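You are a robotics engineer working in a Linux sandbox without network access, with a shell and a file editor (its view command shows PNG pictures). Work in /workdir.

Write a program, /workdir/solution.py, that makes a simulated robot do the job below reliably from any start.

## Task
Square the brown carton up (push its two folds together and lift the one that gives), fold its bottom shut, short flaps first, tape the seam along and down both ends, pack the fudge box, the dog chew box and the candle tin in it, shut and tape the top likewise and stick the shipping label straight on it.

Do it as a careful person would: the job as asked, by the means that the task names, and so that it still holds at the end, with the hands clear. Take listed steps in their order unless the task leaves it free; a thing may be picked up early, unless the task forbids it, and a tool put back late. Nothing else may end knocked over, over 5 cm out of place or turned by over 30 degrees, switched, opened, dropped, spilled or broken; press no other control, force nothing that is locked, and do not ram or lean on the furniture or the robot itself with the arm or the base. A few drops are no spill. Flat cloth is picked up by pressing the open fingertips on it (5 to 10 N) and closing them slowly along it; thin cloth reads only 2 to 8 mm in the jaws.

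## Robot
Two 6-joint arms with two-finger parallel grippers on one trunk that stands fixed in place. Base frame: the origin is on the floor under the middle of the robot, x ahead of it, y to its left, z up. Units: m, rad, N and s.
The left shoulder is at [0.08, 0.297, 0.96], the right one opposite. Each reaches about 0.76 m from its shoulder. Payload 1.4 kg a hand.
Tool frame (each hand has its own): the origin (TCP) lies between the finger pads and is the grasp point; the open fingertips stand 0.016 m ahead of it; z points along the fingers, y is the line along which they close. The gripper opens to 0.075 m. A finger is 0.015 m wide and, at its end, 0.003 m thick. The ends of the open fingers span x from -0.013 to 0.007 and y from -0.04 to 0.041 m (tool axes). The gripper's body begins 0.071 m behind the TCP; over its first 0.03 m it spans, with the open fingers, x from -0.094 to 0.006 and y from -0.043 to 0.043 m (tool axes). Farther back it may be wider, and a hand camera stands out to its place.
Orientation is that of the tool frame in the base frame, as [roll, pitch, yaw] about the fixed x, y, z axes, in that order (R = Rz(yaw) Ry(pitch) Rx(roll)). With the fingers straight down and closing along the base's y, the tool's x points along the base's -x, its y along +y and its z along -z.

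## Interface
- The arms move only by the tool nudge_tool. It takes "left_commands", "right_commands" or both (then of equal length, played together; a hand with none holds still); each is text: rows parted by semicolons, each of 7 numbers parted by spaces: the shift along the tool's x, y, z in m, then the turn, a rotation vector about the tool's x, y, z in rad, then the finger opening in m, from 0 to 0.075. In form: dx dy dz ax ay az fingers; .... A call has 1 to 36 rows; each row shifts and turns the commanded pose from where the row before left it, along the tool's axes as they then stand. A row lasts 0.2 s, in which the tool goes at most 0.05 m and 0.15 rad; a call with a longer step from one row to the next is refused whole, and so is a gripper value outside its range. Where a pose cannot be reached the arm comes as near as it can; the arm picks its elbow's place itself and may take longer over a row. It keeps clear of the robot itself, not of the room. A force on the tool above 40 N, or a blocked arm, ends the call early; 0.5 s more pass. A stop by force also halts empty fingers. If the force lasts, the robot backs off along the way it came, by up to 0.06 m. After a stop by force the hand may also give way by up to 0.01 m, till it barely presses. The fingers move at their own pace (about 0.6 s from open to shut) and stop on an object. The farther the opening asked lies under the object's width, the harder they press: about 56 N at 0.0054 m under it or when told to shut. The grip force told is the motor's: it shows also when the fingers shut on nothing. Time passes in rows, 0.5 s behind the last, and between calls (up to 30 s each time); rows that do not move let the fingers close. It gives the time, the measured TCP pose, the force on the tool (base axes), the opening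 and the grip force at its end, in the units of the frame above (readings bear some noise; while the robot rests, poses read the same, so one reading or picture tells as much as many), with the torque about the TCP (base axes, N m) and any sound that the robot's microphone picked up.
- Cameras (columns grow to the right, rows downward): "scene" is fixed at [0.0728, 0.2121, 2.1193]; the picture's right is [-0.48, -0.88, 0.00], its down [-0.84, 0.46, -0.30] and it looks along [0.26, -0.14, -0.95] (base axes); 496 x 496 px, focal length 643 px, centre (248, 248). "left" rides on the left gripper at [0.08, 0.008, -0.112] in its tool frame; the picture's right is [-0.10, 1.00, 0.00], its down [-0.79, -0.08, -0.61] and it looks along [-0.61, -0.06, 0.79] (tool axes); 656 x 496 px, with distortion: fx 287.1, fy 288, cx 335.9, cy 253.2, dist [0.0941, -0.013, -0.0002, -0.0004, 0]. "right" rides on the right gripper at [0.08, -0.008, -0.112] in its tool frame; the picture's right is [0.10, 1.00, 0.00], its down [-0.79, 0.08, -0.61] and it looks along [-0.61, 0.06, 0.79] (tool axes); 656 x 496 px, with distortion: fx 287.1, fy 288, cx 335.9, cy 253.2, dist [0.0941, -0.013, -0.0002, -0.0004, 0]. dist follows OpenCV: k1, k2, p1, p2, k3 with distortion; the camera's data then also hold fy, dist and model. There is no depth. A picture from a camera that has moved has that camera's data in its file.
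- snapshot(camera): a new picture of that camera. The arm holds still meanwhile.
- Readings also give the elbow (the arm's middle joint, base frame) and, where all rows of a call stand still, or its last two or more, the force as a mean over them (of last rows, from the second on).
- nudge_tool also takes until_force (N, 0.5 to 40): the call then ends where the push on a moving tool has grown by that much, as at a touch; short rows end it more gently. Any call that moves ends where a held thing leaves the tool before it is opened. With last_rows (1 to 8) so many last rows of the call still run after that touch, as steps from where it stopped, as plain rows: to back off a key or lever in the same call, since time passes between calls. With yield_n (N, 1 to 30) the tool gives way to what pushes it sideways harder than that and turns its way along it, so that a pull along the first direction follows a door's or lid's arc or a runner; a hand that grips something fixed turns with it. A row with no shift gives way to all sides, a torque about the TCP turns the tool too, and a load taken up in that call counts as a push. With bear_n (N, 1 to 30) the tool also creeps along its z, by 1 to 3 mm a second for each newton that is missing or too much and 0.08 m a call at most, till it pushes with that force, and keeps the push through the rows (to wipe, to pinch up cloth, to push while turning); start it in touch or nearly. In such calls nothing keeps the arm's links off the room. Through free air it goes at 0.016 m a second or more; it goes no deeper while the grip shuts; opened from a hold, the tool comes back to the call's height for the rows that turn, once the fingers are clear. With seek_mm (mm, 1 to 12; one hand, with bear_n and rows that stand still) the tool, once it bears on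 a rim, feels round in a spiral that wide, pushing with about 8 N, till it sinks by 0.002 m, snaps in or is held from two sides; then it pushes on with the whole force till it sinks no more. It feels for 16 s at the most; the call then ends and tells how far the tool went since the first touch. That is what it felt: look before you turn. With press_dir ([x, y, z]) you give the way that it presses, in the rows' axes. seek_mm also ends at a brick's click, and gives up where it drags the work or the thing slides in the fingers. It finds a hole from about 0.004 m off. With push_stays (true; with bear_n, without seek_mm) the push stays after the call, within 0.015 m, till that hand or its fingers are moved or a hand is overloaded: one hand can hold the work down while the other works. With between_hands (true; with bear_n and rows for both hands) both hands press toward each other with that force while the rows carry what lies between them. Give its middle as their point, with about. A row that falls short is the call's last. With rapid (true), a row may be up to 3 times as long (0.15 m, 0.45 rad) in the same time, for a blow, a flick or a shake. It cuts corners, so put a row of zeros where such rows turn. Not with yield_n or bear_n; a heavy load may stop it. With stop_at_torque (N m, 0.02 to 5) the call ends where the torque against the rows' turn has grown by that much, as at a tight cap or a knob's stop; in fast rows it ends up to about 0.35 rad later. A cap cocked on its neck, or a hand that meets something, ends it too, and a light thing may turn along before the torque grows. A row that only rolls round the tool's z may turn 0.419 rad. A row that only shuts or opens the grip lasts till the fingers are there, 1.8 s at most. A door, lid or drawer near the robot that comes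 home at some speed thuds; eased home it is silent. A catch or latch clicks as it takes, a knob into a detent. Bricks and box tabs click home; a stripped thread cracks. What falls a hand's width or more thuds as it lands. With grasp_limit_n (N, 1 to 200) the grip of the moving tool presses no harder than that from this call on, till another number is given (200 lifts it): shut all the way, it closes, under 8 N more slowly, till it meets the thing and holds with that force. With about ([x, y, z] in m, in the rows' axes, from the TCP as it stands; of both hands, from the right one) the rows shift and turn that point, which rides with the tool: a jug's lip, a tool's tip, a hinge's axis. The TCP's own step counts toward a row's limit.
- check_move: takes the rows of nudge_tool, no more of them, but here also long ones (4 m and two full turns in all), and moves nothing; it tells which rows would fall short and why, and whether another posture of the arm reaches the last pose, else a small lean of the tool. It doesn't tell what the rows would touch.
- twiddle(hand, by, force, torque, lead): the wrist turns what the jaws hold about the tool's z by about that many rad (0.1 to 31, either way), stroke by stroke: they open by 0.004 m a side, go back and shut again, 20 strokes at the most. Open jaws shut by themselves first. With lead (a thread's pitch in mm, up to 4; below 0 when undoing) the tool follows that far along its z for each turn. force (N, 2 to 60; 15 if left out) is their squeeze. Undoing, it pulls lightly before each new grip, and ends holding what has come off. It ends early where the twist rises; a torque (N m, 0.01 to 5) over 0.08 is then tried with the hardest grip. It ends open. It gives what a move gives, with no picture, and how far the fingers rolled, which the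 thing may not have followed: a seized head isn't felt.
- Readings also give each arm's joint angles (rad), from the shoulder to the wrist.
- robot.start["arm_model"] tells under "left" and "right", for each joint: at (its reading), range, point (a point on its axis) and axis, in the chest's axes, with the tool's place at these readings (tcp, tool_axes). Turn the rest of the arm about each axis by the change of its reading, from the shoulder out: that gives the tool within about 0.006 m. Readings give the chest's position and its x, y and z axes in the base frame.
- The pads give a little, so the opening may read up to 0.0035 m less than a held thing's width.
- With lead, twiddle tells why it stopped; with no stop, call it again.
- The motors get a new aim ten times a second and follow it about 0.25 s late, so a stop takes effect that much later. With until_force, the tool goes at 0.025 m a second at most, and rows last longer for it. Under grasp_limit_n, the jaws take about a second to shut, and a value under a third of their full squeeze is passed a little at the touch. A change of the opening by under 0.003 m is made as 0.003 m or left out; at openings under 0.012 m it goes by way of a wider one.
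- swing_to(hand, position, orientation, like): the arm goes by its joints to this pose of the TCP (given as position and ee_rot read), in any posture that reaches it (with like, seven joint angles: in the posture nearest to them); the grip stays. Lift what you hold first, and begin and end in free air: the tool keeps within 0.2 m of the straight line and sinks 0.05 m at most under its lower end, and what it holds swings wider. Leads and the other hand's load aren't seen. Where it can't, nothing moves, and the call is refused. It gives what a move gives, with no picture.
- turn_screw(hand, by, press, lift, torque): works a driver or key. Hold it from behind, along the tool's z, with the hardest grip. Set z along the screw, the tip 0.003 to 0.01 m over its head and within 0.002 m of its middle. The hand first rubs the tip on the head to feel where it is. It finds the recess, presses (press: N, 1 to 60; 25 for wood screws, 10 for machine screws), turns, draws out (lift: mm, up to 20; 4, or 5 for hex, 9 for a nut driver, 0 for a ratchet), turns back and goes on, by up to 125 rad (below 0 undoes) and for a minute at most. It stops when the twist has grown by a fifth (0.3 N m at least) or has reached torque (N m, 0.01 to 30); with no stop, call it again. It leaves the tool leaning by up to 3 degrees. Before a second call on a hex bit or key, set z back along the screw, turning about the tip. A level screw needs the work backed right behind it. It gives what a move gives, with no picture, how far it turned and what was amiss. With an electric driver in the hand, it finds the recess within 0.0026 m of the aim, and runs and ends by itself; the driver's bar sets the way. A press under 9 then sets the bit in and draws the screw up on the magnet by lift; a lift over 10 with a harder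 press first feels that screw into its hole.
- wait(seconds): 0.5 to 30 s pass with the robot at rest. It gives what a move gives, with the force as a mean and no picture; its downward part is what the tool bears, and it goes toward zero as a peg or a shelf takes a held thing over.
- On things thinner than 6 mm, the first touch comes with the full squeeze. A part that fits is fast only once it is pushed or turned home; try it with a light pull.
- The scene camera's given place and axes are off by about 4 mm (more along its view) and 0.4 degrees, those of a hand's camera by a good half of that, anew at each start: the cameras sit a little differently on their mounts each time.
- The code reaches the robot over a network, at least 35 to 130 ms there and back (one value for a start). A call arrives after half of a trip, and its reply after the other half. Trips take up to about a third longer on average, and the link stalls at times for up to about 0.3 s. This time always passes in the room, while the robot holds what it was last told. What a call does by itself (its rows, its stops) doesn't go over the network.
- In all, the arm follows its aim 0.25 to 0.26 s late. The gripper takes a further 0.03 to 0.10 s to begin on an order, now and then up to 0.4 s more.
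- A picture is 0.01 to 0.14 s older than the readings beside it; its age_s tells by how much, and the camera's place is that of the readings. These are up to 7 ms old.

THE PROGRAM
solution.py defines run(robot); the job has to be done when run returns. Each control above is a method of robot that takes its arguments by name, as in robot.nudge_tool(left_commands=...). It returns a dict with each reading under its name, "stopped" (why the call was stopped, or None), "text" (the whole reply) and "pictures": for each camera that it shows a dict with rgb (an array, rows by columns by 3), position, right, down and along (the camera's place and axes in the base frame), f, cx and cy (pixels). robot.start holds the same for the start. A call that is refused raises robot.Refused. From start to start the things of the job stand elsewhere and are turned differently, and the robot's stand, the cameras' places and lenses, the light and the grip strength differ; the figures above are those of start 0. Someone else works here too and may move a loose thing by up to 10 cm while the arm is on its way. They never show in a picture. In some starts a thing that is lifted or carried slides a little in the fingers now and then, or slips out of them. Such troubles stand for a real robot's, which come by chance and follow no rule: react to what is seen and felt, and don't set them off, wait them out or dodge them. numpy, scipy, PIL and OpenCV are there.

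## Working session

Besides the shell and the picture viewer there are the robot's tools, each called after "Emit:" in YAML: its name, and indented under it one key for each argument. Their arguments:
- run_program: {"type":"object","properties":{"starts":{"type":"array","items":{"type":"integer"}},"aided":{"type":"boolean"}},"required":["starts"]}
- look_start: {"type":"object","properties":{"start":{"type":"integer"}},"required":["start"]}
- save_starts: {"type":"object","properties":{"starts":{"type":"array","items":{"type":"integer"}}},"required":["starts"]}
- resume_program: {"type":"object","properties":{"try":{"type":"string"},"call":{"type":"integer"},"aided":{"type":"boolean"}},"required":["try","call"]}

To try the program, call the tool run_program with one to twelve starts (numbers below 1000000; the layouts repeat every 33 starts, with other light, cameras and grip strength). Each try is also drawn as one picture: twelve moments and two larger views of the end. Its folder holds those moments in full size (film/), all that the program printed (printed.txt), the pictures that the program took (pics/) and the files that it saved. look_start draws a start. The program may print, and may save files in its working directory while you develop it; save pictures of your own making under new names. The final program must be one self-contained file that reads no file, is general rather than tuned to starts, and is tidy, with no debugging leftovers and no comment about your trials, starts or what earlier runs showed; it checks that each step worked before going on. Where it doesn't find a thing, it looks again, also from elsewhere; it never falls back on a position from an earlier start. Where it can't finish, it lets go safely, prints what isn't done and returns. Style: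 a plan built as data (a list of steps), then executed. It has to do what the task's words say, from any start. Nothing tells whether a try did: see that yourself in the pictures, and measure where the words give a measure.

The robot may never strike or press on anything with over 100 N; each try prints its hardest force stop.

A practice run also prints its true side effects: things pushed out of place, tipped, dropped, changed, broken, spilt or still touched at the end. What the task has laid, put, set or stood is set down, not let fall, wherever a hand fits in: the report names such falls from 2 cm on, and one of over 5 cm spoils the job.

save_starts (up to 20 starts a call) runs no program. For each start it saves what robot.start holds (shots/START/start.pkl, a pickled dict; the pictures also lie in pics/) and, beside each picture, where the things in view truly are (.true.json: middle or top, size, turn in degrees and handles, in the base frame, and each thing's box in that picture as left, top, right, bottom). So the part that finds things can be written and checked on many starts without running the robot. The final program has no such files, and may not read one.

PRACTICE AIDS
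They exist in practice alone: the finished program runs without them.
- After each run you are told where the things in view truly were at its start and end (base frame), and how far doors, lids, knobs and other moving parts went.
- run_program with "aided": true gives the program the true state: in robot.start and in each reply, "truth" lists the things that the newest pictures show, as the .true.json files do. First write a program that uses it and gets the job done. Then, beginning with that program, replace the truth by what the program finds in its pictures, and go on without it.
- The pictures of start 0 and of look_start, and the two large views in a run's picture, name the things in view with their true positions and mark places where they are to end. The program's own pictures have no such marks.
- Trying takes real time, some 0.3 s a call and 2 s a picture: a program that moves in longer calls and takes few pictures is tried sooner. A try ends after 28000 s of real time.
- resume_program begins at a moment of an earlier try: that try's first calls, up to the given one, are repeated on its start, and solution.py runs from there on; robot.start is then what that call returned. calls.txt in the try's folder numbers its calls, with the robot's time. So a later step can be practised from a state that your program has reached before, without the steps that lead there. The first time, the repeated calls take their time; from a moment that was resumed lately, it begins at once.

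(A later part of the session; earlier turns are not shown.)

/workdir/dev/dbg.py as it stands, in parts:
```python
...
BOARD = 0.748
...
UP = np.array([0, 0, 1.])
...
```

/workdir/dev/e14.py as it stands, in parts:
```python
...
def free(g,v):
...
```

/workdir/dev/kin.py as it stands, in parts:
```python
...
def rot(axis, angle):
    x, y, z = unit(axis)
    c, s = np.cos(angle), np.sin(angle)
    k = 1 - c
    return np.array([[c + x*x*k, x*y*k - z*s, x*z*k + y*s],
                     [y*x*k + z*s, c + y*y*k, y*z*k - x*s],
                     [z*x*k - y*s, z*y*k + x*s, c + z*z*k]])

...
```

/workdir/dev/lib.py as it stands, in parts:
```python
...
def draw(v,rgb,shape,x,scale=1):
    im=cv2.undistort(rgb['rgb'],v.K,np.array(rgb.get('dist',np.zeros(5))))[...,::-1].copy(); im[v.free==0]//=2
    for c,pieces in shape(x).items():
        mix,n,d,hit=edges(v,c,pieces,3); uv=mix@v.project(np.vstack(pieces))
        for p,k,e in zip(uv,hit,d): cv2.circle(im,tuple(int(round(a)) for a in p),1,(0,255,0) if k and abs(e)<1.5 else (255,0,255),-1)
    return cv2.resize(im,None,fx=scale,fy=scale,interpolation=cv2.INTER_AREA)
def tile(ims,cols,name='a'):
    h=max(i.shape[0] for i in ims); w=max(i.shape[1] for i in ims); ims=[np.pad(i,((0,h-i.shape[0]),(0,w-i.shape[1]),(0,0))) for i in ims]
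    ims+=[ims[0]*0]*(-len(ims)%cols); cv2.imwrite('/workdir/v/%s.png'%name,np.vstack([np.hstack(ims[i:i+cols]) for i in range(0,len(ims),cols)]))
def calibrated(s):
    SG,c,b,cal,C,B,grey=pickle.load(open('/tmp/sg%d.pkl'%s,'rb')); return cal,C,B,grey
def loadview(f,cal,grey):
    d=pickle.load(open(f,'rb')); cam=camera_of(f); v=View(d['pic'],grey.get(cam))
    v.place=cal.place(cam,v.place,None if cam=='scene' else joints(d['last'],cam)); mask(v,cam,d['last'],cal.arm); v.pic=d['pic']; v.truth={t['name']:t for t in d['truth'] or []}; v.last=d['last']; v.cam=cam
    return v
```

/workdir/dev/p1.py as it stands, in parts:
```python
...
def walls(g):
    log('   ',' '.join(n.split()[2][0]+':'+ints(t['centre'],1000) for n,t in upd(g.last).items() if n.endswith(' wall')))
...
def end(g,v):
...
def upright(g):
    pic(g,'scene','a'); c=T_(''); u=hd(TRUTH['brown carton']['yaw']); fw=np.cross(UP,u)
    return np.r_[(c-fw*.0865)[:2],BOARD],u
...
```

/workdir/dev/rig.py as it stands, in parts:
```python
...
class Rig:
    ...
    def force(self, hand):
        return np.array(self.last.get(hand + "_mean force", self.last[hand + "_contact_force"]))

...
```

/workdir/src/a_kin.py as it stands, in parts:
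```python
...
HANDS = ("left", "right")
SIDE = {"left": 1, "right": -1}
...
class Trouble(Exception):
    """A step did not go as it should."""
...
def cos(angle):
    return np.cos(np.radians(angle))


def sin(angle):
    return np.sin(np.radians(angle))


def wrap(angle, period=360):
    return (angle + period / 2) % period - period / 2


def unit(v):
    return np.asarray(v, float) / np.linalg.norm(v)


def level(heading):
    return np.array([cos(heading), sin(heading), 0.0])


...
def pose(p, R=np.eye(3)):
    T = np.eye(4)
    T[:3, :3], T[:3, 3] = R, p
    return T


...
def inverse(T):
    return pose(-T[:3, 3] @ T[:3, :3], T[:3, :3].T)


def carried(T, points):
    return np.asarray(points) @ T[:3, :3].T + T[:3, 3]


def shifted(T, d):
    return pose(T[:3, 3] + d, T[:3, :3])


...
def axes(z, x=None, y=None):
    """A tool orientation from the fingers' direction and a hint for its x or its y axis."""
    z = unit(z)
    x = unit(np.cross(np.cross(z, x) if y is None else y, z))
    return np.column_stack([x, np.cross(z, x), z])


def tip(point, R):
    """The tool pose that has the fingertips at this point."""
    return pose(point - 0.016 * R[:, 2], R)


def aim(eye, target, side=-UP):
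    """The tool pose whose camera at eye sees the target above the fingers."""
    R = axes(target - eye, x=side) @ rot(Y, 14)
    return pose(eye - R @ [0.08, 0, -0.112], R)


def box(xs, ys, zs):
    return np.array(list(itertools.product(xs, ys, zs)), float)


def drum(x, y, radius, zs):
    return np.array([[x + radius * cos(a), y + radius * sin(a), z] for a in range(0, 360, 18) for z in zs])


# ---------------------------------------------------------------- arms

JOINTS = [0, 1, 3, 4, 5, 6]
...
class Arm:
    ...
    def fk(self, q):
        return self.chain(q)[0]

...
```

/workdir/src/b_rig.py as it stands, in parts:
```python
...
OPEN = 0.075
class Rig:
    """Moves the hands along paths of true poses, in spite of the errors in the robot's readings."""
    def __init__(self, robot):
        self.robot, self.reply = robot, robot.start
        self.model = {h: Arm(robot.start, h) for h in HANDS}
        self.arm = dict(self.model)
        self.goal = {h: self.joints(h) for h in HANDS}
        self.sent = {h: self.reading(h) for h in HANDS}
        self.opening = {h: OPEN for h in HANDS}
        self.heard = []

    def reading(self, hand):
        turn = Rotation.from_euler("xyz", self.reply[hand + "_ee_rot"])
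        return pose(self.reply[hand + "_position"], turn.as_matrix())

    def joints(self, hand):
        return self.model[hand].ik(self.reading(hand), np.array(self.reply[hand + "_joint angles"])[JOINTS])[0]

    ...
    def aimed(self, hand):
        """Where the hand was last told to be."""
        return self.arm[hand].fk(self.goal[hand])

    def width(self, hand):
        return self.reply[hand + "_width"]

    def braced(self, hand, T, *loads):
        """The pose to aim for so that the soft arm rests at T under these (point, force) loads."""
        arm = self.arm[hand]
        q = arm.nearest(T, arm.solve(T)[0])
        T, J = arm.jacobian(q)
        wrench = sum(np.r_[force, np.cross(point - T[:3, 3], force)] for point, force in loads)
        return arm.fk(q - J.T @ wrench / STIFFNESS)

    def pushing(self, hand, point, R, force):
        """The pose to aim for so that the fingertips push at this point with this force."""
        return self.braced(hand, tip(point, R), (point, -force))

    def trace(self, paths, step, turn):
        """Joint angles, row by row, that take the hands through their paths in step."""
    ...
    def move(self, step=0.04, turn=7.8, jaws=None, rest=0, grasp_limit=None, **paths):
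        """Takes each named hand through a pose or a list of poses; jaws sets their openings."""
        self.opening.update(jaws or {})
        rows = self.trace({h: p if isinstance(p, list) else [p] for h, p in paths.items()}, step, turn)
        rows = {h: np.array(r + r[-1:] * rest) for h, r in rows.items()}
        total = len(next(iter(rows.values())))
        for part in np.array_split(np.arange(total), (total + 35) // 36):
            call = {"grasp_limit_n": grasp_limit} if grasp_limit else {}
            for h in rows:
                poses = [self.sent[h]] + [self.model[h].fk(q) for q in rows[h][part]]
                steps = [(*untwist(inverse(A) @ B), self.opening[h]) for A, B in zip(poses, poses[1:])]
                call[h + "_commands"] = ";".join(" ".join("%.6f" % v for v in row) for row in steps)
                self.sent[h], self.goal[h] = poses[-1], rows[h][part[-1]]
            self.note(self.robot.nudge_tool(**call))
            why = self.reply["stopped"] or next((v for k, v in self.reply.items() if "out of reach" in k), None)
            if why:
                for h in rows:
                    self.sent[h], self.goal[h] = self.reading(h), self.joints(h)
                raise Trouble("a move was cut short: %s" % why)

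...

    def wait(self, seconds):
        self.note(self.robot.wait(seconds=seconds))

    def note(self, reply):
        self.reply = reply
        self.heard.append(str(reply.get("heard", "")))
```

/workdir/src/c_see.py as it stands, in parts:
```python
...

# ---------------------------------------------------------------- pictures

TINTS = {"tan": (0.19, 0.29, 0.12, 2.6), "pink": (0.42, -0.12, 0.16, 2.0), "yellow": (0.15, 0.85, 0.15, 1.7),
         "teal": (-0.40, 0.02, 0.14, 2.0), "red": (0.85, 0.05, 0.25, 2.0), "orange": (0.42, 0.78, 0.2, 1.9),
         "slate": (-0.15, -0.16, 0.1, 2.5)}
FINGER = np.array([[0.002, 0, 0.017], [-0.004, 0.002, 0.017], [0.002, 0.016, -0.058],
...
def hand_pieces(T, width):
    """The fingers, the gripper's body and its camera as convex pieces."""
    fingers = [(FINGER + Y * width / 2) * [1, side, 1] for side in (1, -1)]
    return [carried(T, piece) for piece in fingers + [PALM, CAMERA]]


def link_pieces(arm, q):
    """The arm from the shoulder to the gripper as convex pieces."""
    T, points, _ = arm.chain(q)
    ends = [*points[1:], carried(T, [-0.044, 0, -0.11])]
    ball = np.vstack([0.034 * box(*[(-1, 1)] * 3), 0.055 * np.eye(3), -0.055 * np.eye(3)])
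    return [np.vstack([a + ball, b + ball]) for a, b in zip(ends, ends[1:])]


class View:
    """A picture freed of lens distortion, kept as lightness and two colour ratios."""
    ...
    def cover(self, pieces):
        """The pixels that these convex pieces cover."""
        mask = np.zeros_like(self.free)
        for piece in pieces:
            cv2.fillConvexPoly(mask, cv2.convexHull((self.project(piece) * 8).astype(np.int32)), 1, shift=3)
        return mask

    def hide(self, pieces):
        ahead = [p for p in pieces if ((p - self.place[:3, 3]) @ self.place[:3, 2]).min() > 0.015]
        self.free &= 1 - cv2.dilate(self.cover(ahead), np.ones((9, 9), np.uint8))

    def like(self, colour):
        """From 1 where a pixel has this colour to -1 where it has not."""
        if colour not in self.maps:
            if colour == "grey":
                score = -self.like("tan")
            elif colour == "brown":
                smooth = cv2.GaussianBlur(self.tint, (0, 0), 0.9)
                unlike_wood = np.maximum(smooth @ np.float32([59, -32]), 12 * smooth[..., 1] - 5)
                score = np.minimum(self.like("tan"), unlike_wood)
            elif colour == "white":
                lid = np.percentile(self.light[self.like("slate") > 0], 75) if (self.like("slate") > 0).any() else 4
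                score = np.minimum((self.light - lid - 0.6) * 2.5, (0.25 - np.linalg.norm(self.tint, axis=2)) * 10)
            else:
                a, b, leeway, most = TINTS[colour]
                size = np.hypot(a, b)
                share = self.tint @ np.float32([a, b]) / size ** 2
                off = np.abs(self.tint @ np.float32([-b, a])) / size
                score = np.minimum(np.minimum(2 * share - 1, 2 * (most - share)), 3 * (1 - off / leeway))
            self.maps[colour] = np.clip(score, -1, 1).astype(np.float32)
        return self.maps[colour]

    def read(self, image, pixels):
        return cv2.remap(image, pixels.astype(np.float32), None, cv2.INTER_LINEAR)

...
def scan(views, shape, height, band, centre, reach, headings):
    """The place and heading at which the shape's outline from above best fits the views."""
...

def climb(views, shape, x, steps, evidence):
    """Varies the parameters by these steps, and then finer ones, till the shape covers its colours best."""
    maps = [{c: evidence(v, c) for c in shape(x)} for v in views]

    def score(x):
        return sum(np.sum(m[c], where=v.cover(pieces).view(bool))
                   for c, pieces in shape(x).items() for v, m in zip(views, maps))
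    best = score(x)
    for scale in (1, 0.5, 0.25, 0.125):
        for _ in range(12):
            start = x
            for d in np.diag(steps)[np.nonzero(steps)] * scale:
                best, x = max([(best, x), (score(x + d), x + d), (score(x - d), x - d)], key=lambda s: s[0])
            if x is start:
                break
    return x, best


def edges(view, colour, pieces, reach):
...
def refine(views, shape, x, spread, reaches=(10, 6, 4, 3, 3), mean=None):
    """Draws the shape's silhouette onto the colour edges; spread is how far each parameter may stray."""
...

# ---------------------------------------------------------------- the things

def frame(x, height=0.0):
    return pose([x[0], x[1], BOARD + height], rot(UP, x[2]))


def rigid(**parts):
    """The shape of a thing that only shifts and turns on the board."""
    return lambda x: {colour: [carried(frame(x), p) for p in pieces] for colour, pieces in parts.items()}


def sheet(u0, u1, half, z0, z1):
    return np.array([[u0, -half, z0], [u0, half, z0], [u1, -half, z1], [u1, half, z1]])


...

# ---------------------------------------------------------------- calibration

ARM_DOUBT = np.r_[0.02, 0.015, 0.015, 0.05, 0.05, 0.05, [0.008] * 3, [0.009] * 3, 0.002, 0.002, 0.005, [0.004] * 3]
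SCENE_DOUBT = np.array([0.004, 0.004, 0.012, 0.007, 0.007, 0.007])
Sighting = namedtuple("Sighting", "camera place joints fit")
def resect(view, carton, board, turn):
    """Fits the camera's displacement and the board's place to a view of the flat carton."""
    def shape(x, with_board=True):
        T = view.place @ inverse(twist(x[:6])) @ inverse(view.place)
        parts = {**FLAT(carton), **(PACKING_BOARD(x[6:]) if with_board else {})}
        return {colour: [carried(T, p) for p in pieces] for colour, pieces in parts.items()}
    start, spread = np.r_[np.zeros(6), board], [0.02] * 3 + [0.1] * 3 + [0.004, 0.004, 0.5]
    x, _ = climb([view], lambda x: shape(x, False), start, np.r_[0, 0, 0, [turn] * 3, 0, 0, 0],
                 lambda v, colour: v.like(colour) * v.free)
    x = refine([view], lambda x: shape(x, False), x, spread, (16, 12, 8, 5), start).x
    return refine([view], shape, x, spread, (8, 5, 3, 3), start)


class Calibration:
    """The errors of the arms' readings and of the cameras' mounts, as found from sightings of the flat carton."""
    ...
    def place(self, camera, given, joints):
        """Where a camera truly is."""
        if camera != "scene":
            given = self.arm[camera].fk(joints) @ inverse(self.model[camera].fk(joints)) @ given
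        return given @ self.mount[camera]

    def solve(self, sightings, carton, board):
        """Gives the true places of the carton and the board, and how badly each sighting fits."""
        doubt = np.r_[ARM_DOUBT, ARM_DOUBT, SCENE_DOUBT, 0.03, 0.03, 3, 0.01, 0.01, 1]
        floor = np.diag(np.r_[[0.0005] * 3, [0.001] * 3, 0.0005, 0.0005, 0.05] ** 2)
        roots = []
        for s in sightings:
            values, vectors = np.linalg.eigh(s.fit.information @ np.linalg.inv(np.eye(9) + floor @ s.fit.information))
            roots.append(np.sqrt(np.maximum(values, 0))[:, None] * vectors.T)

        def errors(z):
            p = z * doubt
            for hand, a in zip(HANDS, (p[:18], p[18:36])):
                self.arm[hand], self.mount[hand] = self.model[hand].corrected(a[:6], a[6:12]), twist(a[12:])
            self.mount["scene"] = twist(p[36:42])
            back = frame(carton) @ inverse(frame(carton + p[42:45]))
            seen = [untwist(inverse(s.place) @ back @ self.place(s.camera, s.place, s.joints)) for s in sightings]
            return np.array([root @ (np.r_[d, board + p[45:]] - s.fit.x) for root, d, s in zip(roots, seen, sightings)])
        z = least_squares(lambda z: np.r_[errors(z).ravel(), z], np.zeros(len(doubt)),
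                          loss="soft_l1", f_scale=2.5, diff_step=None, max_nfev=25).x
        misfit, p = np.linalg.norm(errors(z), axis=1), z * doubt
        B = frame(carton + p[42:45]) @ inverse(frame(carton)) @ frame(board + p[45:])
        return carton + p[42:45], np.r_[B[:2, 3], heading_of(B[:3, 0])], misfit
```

```bash
cd /workdir; python3 - <<'P'
import re
s=open('src/c_see.py').read()
s=s.replace('''TINTS = {"tan": (0.19, 0.29, 0.12, 2.6), "pink": (0.42, -0.12, 0.16, 2.0), "yellow": (0.15, 0.85, 0.15, 1.7),
         "teal": (-0.40, 0.02, 0.14, 2.0), "red": (0.85, 0.05, 0.25, 2.0), "orange": (0.42, 0.78, 0.2, 1.9),
         "slate": (-0.15, -0.16, 0.1, 2.5)}''','''TINTS = {"tan": (0.19, 0.29, 0.12, 2.6), "pink": (0.42, -0.12, 0.16, 2.0), "yellow": (0.15, 0.85, 0.15, 1.7),
         "teal": (-0.40, 0.02, 0.14, 2.0), "red": (0.85, 0.07, 0.2, 2.0)}''')
s=s.replace('''                lid = np.percentile(self.light[self.like("slate") > 0], 75) if (self.like("slate") > 0).any() else 4
                score = np.minimum((self.light - lid - 0.6) * 2.5, (0.25 - np.linalg.norm(self.tint, axis=2)) * 10)''','''                score = np.minimum((self.light - np.percentile(self.light, 99.8) + 0.2) * 6,
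                                   (0.22 - np.linalg.norm(self.tint, axis=2)) * 10)''')
open('src/c_see.py','w').write(s)
P
cat > dev/t39.py <<'E'
from lib import *
ims=[]
for s in (0,3,7,11):
    cal,C,B,grey=calibrated(s); V=[loadview(f,cal,grey) for f in sorted(glob.glob('/workdir/runs/080_start%d/*_c.pkl'%s))]
    T={}
    for v in V: T.update(v.truth)
    t=T['brown carton']; Ct=np.r_[(np.array(t['centre'])+level(t['yaw'])*.085)[:2],t['yaw']]; Gg=frame(C)@inverse(frame(Ct))
    def F(n): t=T[n]; return Gg@pose(np.r_[t['centre'][:2],BOARD],rot(UP,t['yaw']))
    def gun(p): return dict(red=[carried(F('red tape gun'),q) for q in (box(p[0:2],p[2:4],p[4:6]),drum(p[6],p[7],p[8],p[9:10]))])
    x=np.array([-.1535,-.034,-.029,-.007,.013,.045,.035,.005,.038,.054]); x,_=climb(V,gun,x,np.r_[[0]*6,.008,.008,0,0],lambda v,c:v.like(c)*v.free)
    f=refine(V,gun,x,[.01]*10); print('gun',f.x*1000,f.support)
    ims+=[draw(v,v.pic,gun,f.x,.6) for v in V[16:18]]
    def tin(p): return dict(teal=[carried(F('candle tin'),drum(p[0],p[1],p[2],p[3:4]))])
    f=refine(V,tin,np.array([0,0,.024,.04]),[.01]*4); print('tin',f.x*1000,f.support)
    for n,col,sz in (('fudge box','pink',(.055,.026,.036)),('dog chew box','yellow',(.05,.0275,.04)),('shipping label','white',(.038,.057,.075))):
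        def bx(p): return {col:[carried(F(n)@pose([p[0],p[1],0],rot(UP,p[2]*1000)),box((-p[3],p[3]),(-p[4],p[4]),(p[5],) if col=='white' else (0,p[5])))]}
        f=refine(V,bx,np.r_[0,0,0,sz],[.01,.01,.003,.01,.01,.01]); print(n,f.x*1000,f.support)
tile(ims,4)
E
cd dev; python3 t39.py
```

```text
gun [-149.4  -20.5  -27.    -9.6   13.4   43.3   40.8    9.1   34.5   52.7] 0.8464818763326226
tin [-0.8 -3.6 23.2 39.5] 0.9544072948328267
fudge box [-3.9 -0.2  0.  53.5 25.9 36.8] 0.8540925266903915
dog chew box [ 1.2  0.8  0.6 49.5 27.2 39.6] 0.8976868327402135
shipping label [-0.  -1.7  0.3 37.5 57.1 75.6] 0.7965811965811965
gun [-154.3  -27.   -24.6   -7.    14.1   43.4   33.3    9.2   34.5   52.6] 0.8009049773755657
tin [ 0.2 -3.  22.8 39.5] 0.8126984126984127
fudge box [-0.   1.5 -0.1 54.5 26.2 35.5] 0.9466192170818505
dog chew box [ 1.6 -2.3 -0.3 49.7 27.6 39.9] 0.841340782122905
shipping label [ 1.9  1.4  0.1 37.3 56.6 75.4] 0.793939393939394
gun [-152.9  -24.5  -24.2   -9.8   13.8   44.2   36.3   11.1   34.5   53.3] 0.8457943925233645
tin [-0.1 -0.6 23.3 40.2] 0.9099099099099099
fudge box [ 1.9  0.7 -0.1 53.6 26.3 36.8] 0.8315602836879432
dog chew box [-0.1 -0.5  0.2 49.1 27.1 41.6] 0.7761467889908257
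shipping label [ 1.7  0.1  0.2 38.  57.  75.6] 0.7803992740471869
gun [-151.1  -23.6  -25.    -4.6   15.8   43.9   37.4   10.2   34.3   53. ] 0.8313856427378965
tin [-0.2  0.7 22.9 39.9] 0.8551236749116607
fudge box [-0.1  0.8 -0.4 55.7 26.2 35.6] 0.9135593220338983
dog chew box [ 0.1  0.8  0.1 48.9 26.9 40.5] 0.8753117206982544
shipping label [-0.1  0.8  0.4 37.8 57.4 74.8] 0.7561436672967864
```

```bash
cd /workdir
python3 - <<'P'
s=open('src/a_kin.py').read()
s=s.replace('''def tip(point, R):
    """The tool pose that has the fingertips at this point."""
    return pose(point - 0.016 * R[:, 2], R)
''','''def tip(point, z, x=None, y=None):
    """The tool pose that has the fingertips at this point and the fingers along z."""
    return pose(point - 0.016 * unit(z), axes(z, x, y))
''')
s=s.replace('''# ---------------------------------------------------------------- arms
''','''def apart(A, B, enough=0.05):
    """The distance between two convex pieces, or at least `enough`."""
    v, least = A.mean(0) - B.mean(0), 0.0
    for _ in range(40):
        size, support = np.linalg.norm(v), A[np.argmin(A @ v)] - B[np.argmax(B @ v)]
        least = max(least, support @ v / (size + 1e-9))
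        if size - least < 5e-4 or least > enough:
            break
        v = v + (support - v) * np.clip(v @ (v - support) / np.sum((support - v) ** 2), 0, 1)
    return min(least, enough)


def room(pieces, others):
    return min((apart(A, B) for A in pieces for B in others), default=0.05)


# ---------------------------------------------------------------- arms
''')
open('src/a_kin.py','w').write(s)

s=open('src/b_rig.py').read()
s=s.replace('''        self.goal = {h: self.joints(h) for h in HANDS}
        self.sent = {h: self.reading(h) for h in HANDS}
        self.opening = {h: OPEN for h in HANDS}
        self.heard = []
''','''        self.opening = {h: OPEN for h in HANDS}
        self.goal, self.sent = {}, {}
        self.restart(*HANDS)

    def restart(self, *hands):
        """Lets the next moves begin where the hands are, not where they were told to be."""
        for h in hands:
            self.sent[h], self.goal[h] = self.reading(h), self.joints(h)
''')
s=s.replace('''    def pushing(self, hand, point, R, force):
        """The pose to aim for so that the fingertips push at this point with this force."""
        return self.braced(hand, tip(point, R), (point, -force))
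''','''    def pushing(self, hand, T, force):
        """The pose to aim for so that the fingertips push at T with this force."""
        return self.braced(hand, T, (carried(T, 0.016 * UP), -force))
''')
s=s.replace('''            self.note(self.robot.nudge_tool(**call))
''','''            self.reply = self.robot.nudge_tool(**call)
''')
s=s.replace('''                for h in rows:
                    self.sent[h], self.goal[h] = self.reading(h), self.joints(h)
''','''                self.restart(*rows)
''')
s=s[:s.index('    def wait(self')]+'''    def wait(self, seconds):
        self.reply = self.robot.wait(seconds=seconds)
'''
open('src/b_rig.py','w').write(s)

s=open('src/c_see.py').read()
s=s.replace('''    def hide(self, pieces):
        ahead = [p for p in pieces if ((p - self.place[:3, 3]) @ self.place[:3, 2]).min() > 0.015]
        self.free &= 1 - cv2.dilate(self.cover(ahead), np.ones((9, 9), np.uint8))
''','''    def without(self, pieces, before=None):
        """The same view with these pieces left out, or those of them that are nearer than a point."""
        eye, view = self.place[:3, 3], copy.copy(self)
        depth = np.inf if before is None else np.linalg.norm(before - eye)
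        pieces = [p for p in pieces
                  if ((p - eye) @ self.place[:3, 2]).min() > 0.015 and np.linalg.norm(p.mean(0) - eye) < depth]
        view.free = self.free & (1 - cv2.dilate(self.cover(pieces), np.ones((9, 9), np.uint8)))
        return view
''')
a=s.index('def sheet('); b=s.index('# ---------------------------------------------------------------- calibration')
s=s[:a]+'''def sheet(y0, y1, half, z0, z1):
    return np.array([[-half, y0, z0], [half, y0, z0], [-half, y1, z1], [half, y1, z1]])


def flap_axes(outward, angle):
    """The directions along and out of a flap that is folded inward by this angle from upright."""
    return UP * cos(angle) - outward * sin(angle), outward * cos(angle) + UP * sin(angle)


# The carton's own y runs along its seams to the left. Its fourth parameter is the angle between its walls.
HALF_WIDTH, HALF_LENGTH, FLAP = 0.0875, 0.1225, 0.085
INVERTED, UPRIGHT = 0.187, 0.1045
PACKING_BOARD = rigid(grey=[box((-0.1853, 0.1853), (-0.46, 0.46), (-0.008, 0))])
FLAT = rigid(brown=[sheet(0.2023, 0.035, 0.1337, 0.007, 0.0125), sheet(0.035, -0.2033, 0.1372, 0.0125, 0.0125),
                    sheet(0.2023, -0.032, 0.1363, 0.002, 0.002), sheet(-0.038, -0.2033, 0.1325, 0.002, 0.008),
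                    sheet(0.2055, -0.206, 0.05, 0.006, 0.011)])


def lying(x):
    """The squared carton on its side."""
    under = sheet(-HALF_LENGTH, HALF_LENGTH, 0.136, 0, 0)
    return rigid(brown=[np.vstack([under, under + 2 * HALF_WIDTH * np.array([0, -cos(x[3]), sin(x[3])])])])(x)


class Standing(namedtuple("Standing", "hinge")):
    """The carton on end; x[4:] are the angles of the left, near, right and far flaps."""

    def __call__(self, x):
        across, along = HALF_WIDTH * np.array([sin(x[3]), -cos(x[3]), 0]), HALF_LENGTH * Y
        foot = np.array([along + across, along - across, -along - across, across - along])
        rim = foot + UP * self.hinge
        flaps = [np.array([p, q] * 2) + np.outer([0, 0, FLAP, FLAP], flap_axes(unit(np.cross(q - p, UP)), angle)[0])
                 for p, q, angle in zip(rim, np.roll(rim, -1, axis=0), x[4:])]
        return rigid(brown=[np.vstack([foot, rim + UP * 0.001])] + flaps)(x)


FUDGE, CHEWS, TIN, GUN, LABEL = "fudge box", "dog chew box", "candle tin", "tape gun", "shipping label"
Thing = namedtuple("Thing", "colour pieces level headings body")
FUDGE_BODY = [box((-0.055, 0.055), (-0.026, 0.026), (0, 0.036))]
CHEWS_BODY = [box((-0.05, 0.05), (-0.0275, 0.0275), (0, 0.04))]
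HANDLE = box((-0.152, -0.024), (-0.026, -0.008), (0.014, 0.044))
LABEL_FACE = box((-0.057, 0.057), (-0.038, 0.038), [0.075])
THINGS = {
    FUDGE: Thing("pink", FUDGE_BODY, 0.022, range(0, 180, 10), FUDGE_BODY),
    CHEWS: Thing("yellow", CHEWS_BODY, 0.024, range(0, 180, 10), CHEWS_BODY),
    TIN: Thing("teal", [drum(0, 0, 0.023, [0.04])], 0.04, [0], [drum(0, 0, 0.0275, (0, 0.04))]),
    GUN: Thing("red", [HANDLE, drum(0.037, 0.01, 0.0345, [0.053])], 0.044, range(0, 360, 8),
               [HANDLE, drum(0.037, 0.01, 0.055, (0, 0.055)), box((0.06, 0.154), (-0.063, 0.0), (0, 0.058))]),
    LABEL: Thing("white", [LABEL_FACE], 0.075, range(-40, 41, 8),
                 [LABEL_FACE, box((-0.034, 0.085), (-0.06, 0.06), (0, 0.075))])}


def body(name, x):
    return [carried(frame(x), piece) for piece in THINGS[name].body]


'''+s[b:]
s=s.replace('''def climb(views, shape, x, steps, evidence):''','''def climb(views, shape, x, steps):''').replace('''    maps = [{c: evidence(v, c) for c in shape(x)} for v in views]''','''    maps = [{c: v.like(c) * v.free for c in shape(x)} for v in views]''')
s=s.replace('''    return x, best

''','''    return x

''')
s=s.replace('''    x, _ = climb([view], lambda x: shape(x, False), start, np.r_[0, 0, 0, [turn] * 3, 0, 0, 0],
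                 lambda v, colour: v.like(colour) * v.free)''','''    x = climb([view], lambda x: shape(x, False), start, np.r_[0, 0, 0, [turn] * 3, 0, 0, 0])''')
open('src/c_see.py','w').write(s)
P
cat > src/d_bench.py <<'E'
from c_see import *

# ---------------------------------------------------------------- what the robot knows of the bench

Shot = namedtuple("Shot", "camera view joints widths")
PARKED = {h: pose([0.25, SIDE[h] * 0.45, 1.1], axes(-UP, x=-X)) for h in HANDS}
VANTAGES = [(-0.12, 0.24, 0.19), (-0.02, 0.27, 0.13), (-0.16, 0.12, 0.25)]
SURVEY = [(-0.14, 0.3, 1.1, -0.05, -90), (0.05, 0.1, 1.05, 0.1, -90), (-0.14, 0.05, 1.05, 0.1, -45),
          (-0.05, 0.15, 1.05, -0.05, -45), (-0.14, 0.2, 1.15, -0.05, 0), (-0.14, 0.15, 1.1, 0, 135)]
WELL_SEEN = 0.45


class Bench:
    """Keeps track of the carton and the other things, and takes the hands safely past them."""

    def __init__(self, robot):
        self.rig = Rig(robot)
        self.calibration, self.grey = Calibration(self.rig.model), {}
        self.board, self.places = None, {}
        self.shape, self.carton = FLAT, None

    def carton_body(self):
        return [] if self.carton is None else self.shape(self.carton)["brown"]

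    def bodies(self, *left_out):
        return [p for name, x in self.places.items() if name not in left_out for p in body(name, x)]

    def travel(self, jaws=None, **targets):
        """Takes the hands up, over whatever is in their way, and down to these poses."""
        paths = {}
        for hand, T in targets.items():
            now = self.rig.aimed(hand)
            ends = [np.vstack(hand_pieces(P, OPEN)) for P in (now, T)]
            way = np.vstack(ends) * [1, 1, 0]
            below = [p[:, 2].max() for p in self.carton_body() + self.bodies() if apart(way, p * [1, 1, 0]) < 0.03]
            floor = max(below, default=BOARD) + 0.03
            raised = [shifted(P, UP * max(0, floor - end[:, 2].min())) for P, end in zip((now, T), ends)]
            paths[hand] = raised + [T]
        self.rig.move(jaws=jaws, rest=1, **paths)

    def park(self, *hands):
        self.travel({h: OPEN for h in hands}, **{h: PARKED[h] for h in hands})

    def shoot(self, camera):
        view = View(self.rig.robot.snapshot(camera=camera)["pictures"][camera], self.grey.get(camera))
        self.grey[camera] = view.grey
        return Shot(camera, view, {h: self.rig.joints(h) for h in HANDS}, {h: self.rig.width(h) for h in HANDS})

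    def develop(self, shot):
        """The shot's view from the camera's true place, with the robot's own parts left out."""
        view, pieces = copy.copy(shot.view), []
        view.place = self.calibration.place(shot.camera, view.place, shot.joints.get(shot.camera))
        for hand, q in shot.joints.items():
            arm = self.calibration.arm[hand]
            parts = hand_pieces(arm.fk(q), shot.widths[hand])
            pieces += parts[:3] if hand == shot.camera else parts + link_pieces(arm, q)
        view = view.without(pieces)
        if shot.camera in HANDS:
            view.free[335:] = 0
        return view

    def look(self, *cameras):
        return [self.develop(self.shoot(camera)) for camera in cameras]

    def watch(self, hands, target, vantage=VANTAGES[0], raised=0.0):
        """Points the hands' cameras at the target, each from its own side."""
        eyes = {h: target + np.multiply(vantage, [1, SIDE[h], 1]) + UP * raised for h in hands}
        self.travel({h: OPEN for h in hands}, **{h: aim(np.maximum(eyes[h], [0.24, -1, 0]), target) for h in hands})

    def survey(self):
        """Calibrates the arms and cameras on the flat carton, and finds all things."""
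        self.park(*HANDS)
        shots = [self.shoot("scene")]
        board, carton = self.first_sight(shots[0])
        for hand in HANDS:
            side = SIDE[hand]
            for ahead, aside, height, offset, roll in SURVEY:
                eye = np.array([0.205 + carton[0] / 2 + ahead, carton[1] / 2 + side * aside, height])
                target = np.array([carton[0], carton[1] + side * offset, BOARD])
                self.rig.move(rest=1, **{hand: aim(eye, target, rot(target - eye, side * roll) @ -X)})
                shots.append(self.shoot(hand))
            self.park(hand)
        shots.append(self.shoot("scene"))
        self.calibration = Calibration(self.rig.model)
        sightings = [Sighting(s.camera, s.view.place, s.joints.get(s.camera),
                              resect(self.develop(s), carton, board, 0.05 if s.camera in HANDS else 0)) for s in shots]
        self.carton, self.board, misfit = self.calibration.solve(sightings, carton, board)
        good = [s.camera for s, m in zip(sightings, misfit) if m < 10 and s.fit.support > WELL_SEEN]
        if min(map(good.count, HANDS)) < 5 or misfit[[0, -1]].max() > 20:
            raise Trouble("the views of the flat carton disagree")
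        self.rig.arm = dict(self.calibration.arm)
        views = [self.develop(shot) for shot in shots]
        for name in THINGS:
            if not self.spot(name, views):
                self.find(name)

    def first_sight(self, shot):
        """Finds the board and the flat carton on it, in the scene's picture or else with a hand's camera."""
        for hand in (None, *HANDS):
            if hand:
                self.watch([hand], np.array([0.47, -0.07, BOARD]), (-0.17, 0.2, 0.45))
                shot = self.shoot(hand)
                self.park(hand)
            views = [self.develop(shot)]
            board = scan(views, PACKING_BOARD, 0, 0.016, (0.48, -0.05), 0.25, np.arange(-9, 10, 1.5))
            board = refine(views, PACKING_BOARD, board, [0.02, 0.02, 3])
            carton = refine(views, FLAT, scan(views, FLAT, 0.01, 0.016, board.x, 0.2, range(-60, 120, 3)), [0.02, 0.02, 4])
            if min(board.support, carton.support) > WELL_SEEN:
                return board.x, carton.x
        raise Trouble("the flat carton is not to be seen")

    def spot(self, name, views):
        """Searches these views for a thing on the board, and tells whether it is there."""
        thing = THINGS[name]
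        shape = rigid(**{thing.colour: thing.pieces})
        turning = len(thing.headings) > 1
        for centre, reach in [(self.places[name], 0.13)] * (name in self.places) + [(self.board, 0.5)]:
            x = scan(views, shape, thing.level, 0.009, centre, reach, thing.headings)
            near = [v.without(self.carton_body() + self.bodies(name), frame(x)[:3, 3]) for v in views]
            fit = refine(near, shape, climb(near, shape, x, [0.004, 0.004, 4 * turning]), [0.01, 0.01, 8 * turning + 1e-3])
            if fit.support > WELL_SEEN and doubt(fit) < 0.002:
                self.places[name] = fit.x
                return True
        return False

    def find(self, name, hand=None):
        """Looks for a thing: with the given hand from where it is, then from other places."""
        if hand and self.spot(name, self.look(hand, "scene")):
            return
        ends = [self.board + [0, side * 0.3, 0] for side in (1, -1)]
        for x in [self.places[name]] * (name in self.places) + ends + [self.board]:
            looking = "left" if x[1] > self.board[1] else "right"
            self.park(*[h for h in HANDS if h != looking and self.rig.opening[h] == OPEN])
            self.watch([looking], frame(x)[:3, 3], (-0.1, 0.03, 0.33))
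            if self.spot(name, self.look(looking, "scene")):
                return
        raise Trouble("the %s is not to be seen" % name)

    def fit_carton(self, views, steps):
        views = [v.without(self.bodies()) for v in views]
        steps = np.array(steps, float)[:len(self.carton)]
        spread = np.array([0.02, 0.02, 5, 6, 10, 10, 10, 10])[:len(steps)]
        x = climb(views, self.shape, self.carton, steps * (np.arange(len(steps)) < 3))
        fit = refine(views, self.shape, climb(views, self.shape, x, steps / 2), spread)
        if fit.support > WELL_SEEN and doubt(fit) < 0.003:
            self.carton = fit.x
            return True
        return False

    def find_carton(self, hands=HANDS, here=False, steps=(0.02, 0.02, 8, 10, 0, 0, 0, 0)):
        """Measures the carton anew, starting from what is expected; gives the views."""
        height = np.vstack(self.carton_body())[:, 2].max() - BOARD
        for vantage in [None] * here + VANTAGES:
            if vantage:
                self.watch(hands, frame(self.carton, 0.6 * height)[:3, 3], vantage, 0.4 * height + 0.02)
            views = self.look(*HANDS, "scene")
            if self.fit_carton(views, steps):
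                return views
        raise Trouble("the carton is not as expected")
E
python3 - <<'P'
s=open('/workdir/src/c_see.py').read()
s=s.replace('''# ---------------------------------------------------------------- the things
''','''def doubt(fit):
    """How unsure the fit's place on the board is."""
    return np.sqrt(np.trace(np.linalg.inv(fit.information + 1e-3 * np.eye(len(fit.x)))[:2, :2]))


# ---------------------------------------------------------------- the things
''')
s=s.replace("        doubt = np.r_[ARM_DOUBT, ARM_DOUBT, SCENE_DOUBT,","        spread = np.r_[ARM_SPREAD, ARM_SPREAD, SCENE_SPREAD,").replace("p = z * doubt","p = z * spread").replace("np.zeros(len(doubt))","np.zeros(len(spread))").replace("axis=1), z * doubt","axis=1), z * spread").replace("ARM_DOUBT","ARM_SPREAD").replace("SCENE_DOUBT","SCENE_SPREAD").replace(" diff_step=None,","")
open('/workdir/src/c_see.py','w').write(s)
P
```

```text
(no output)
```

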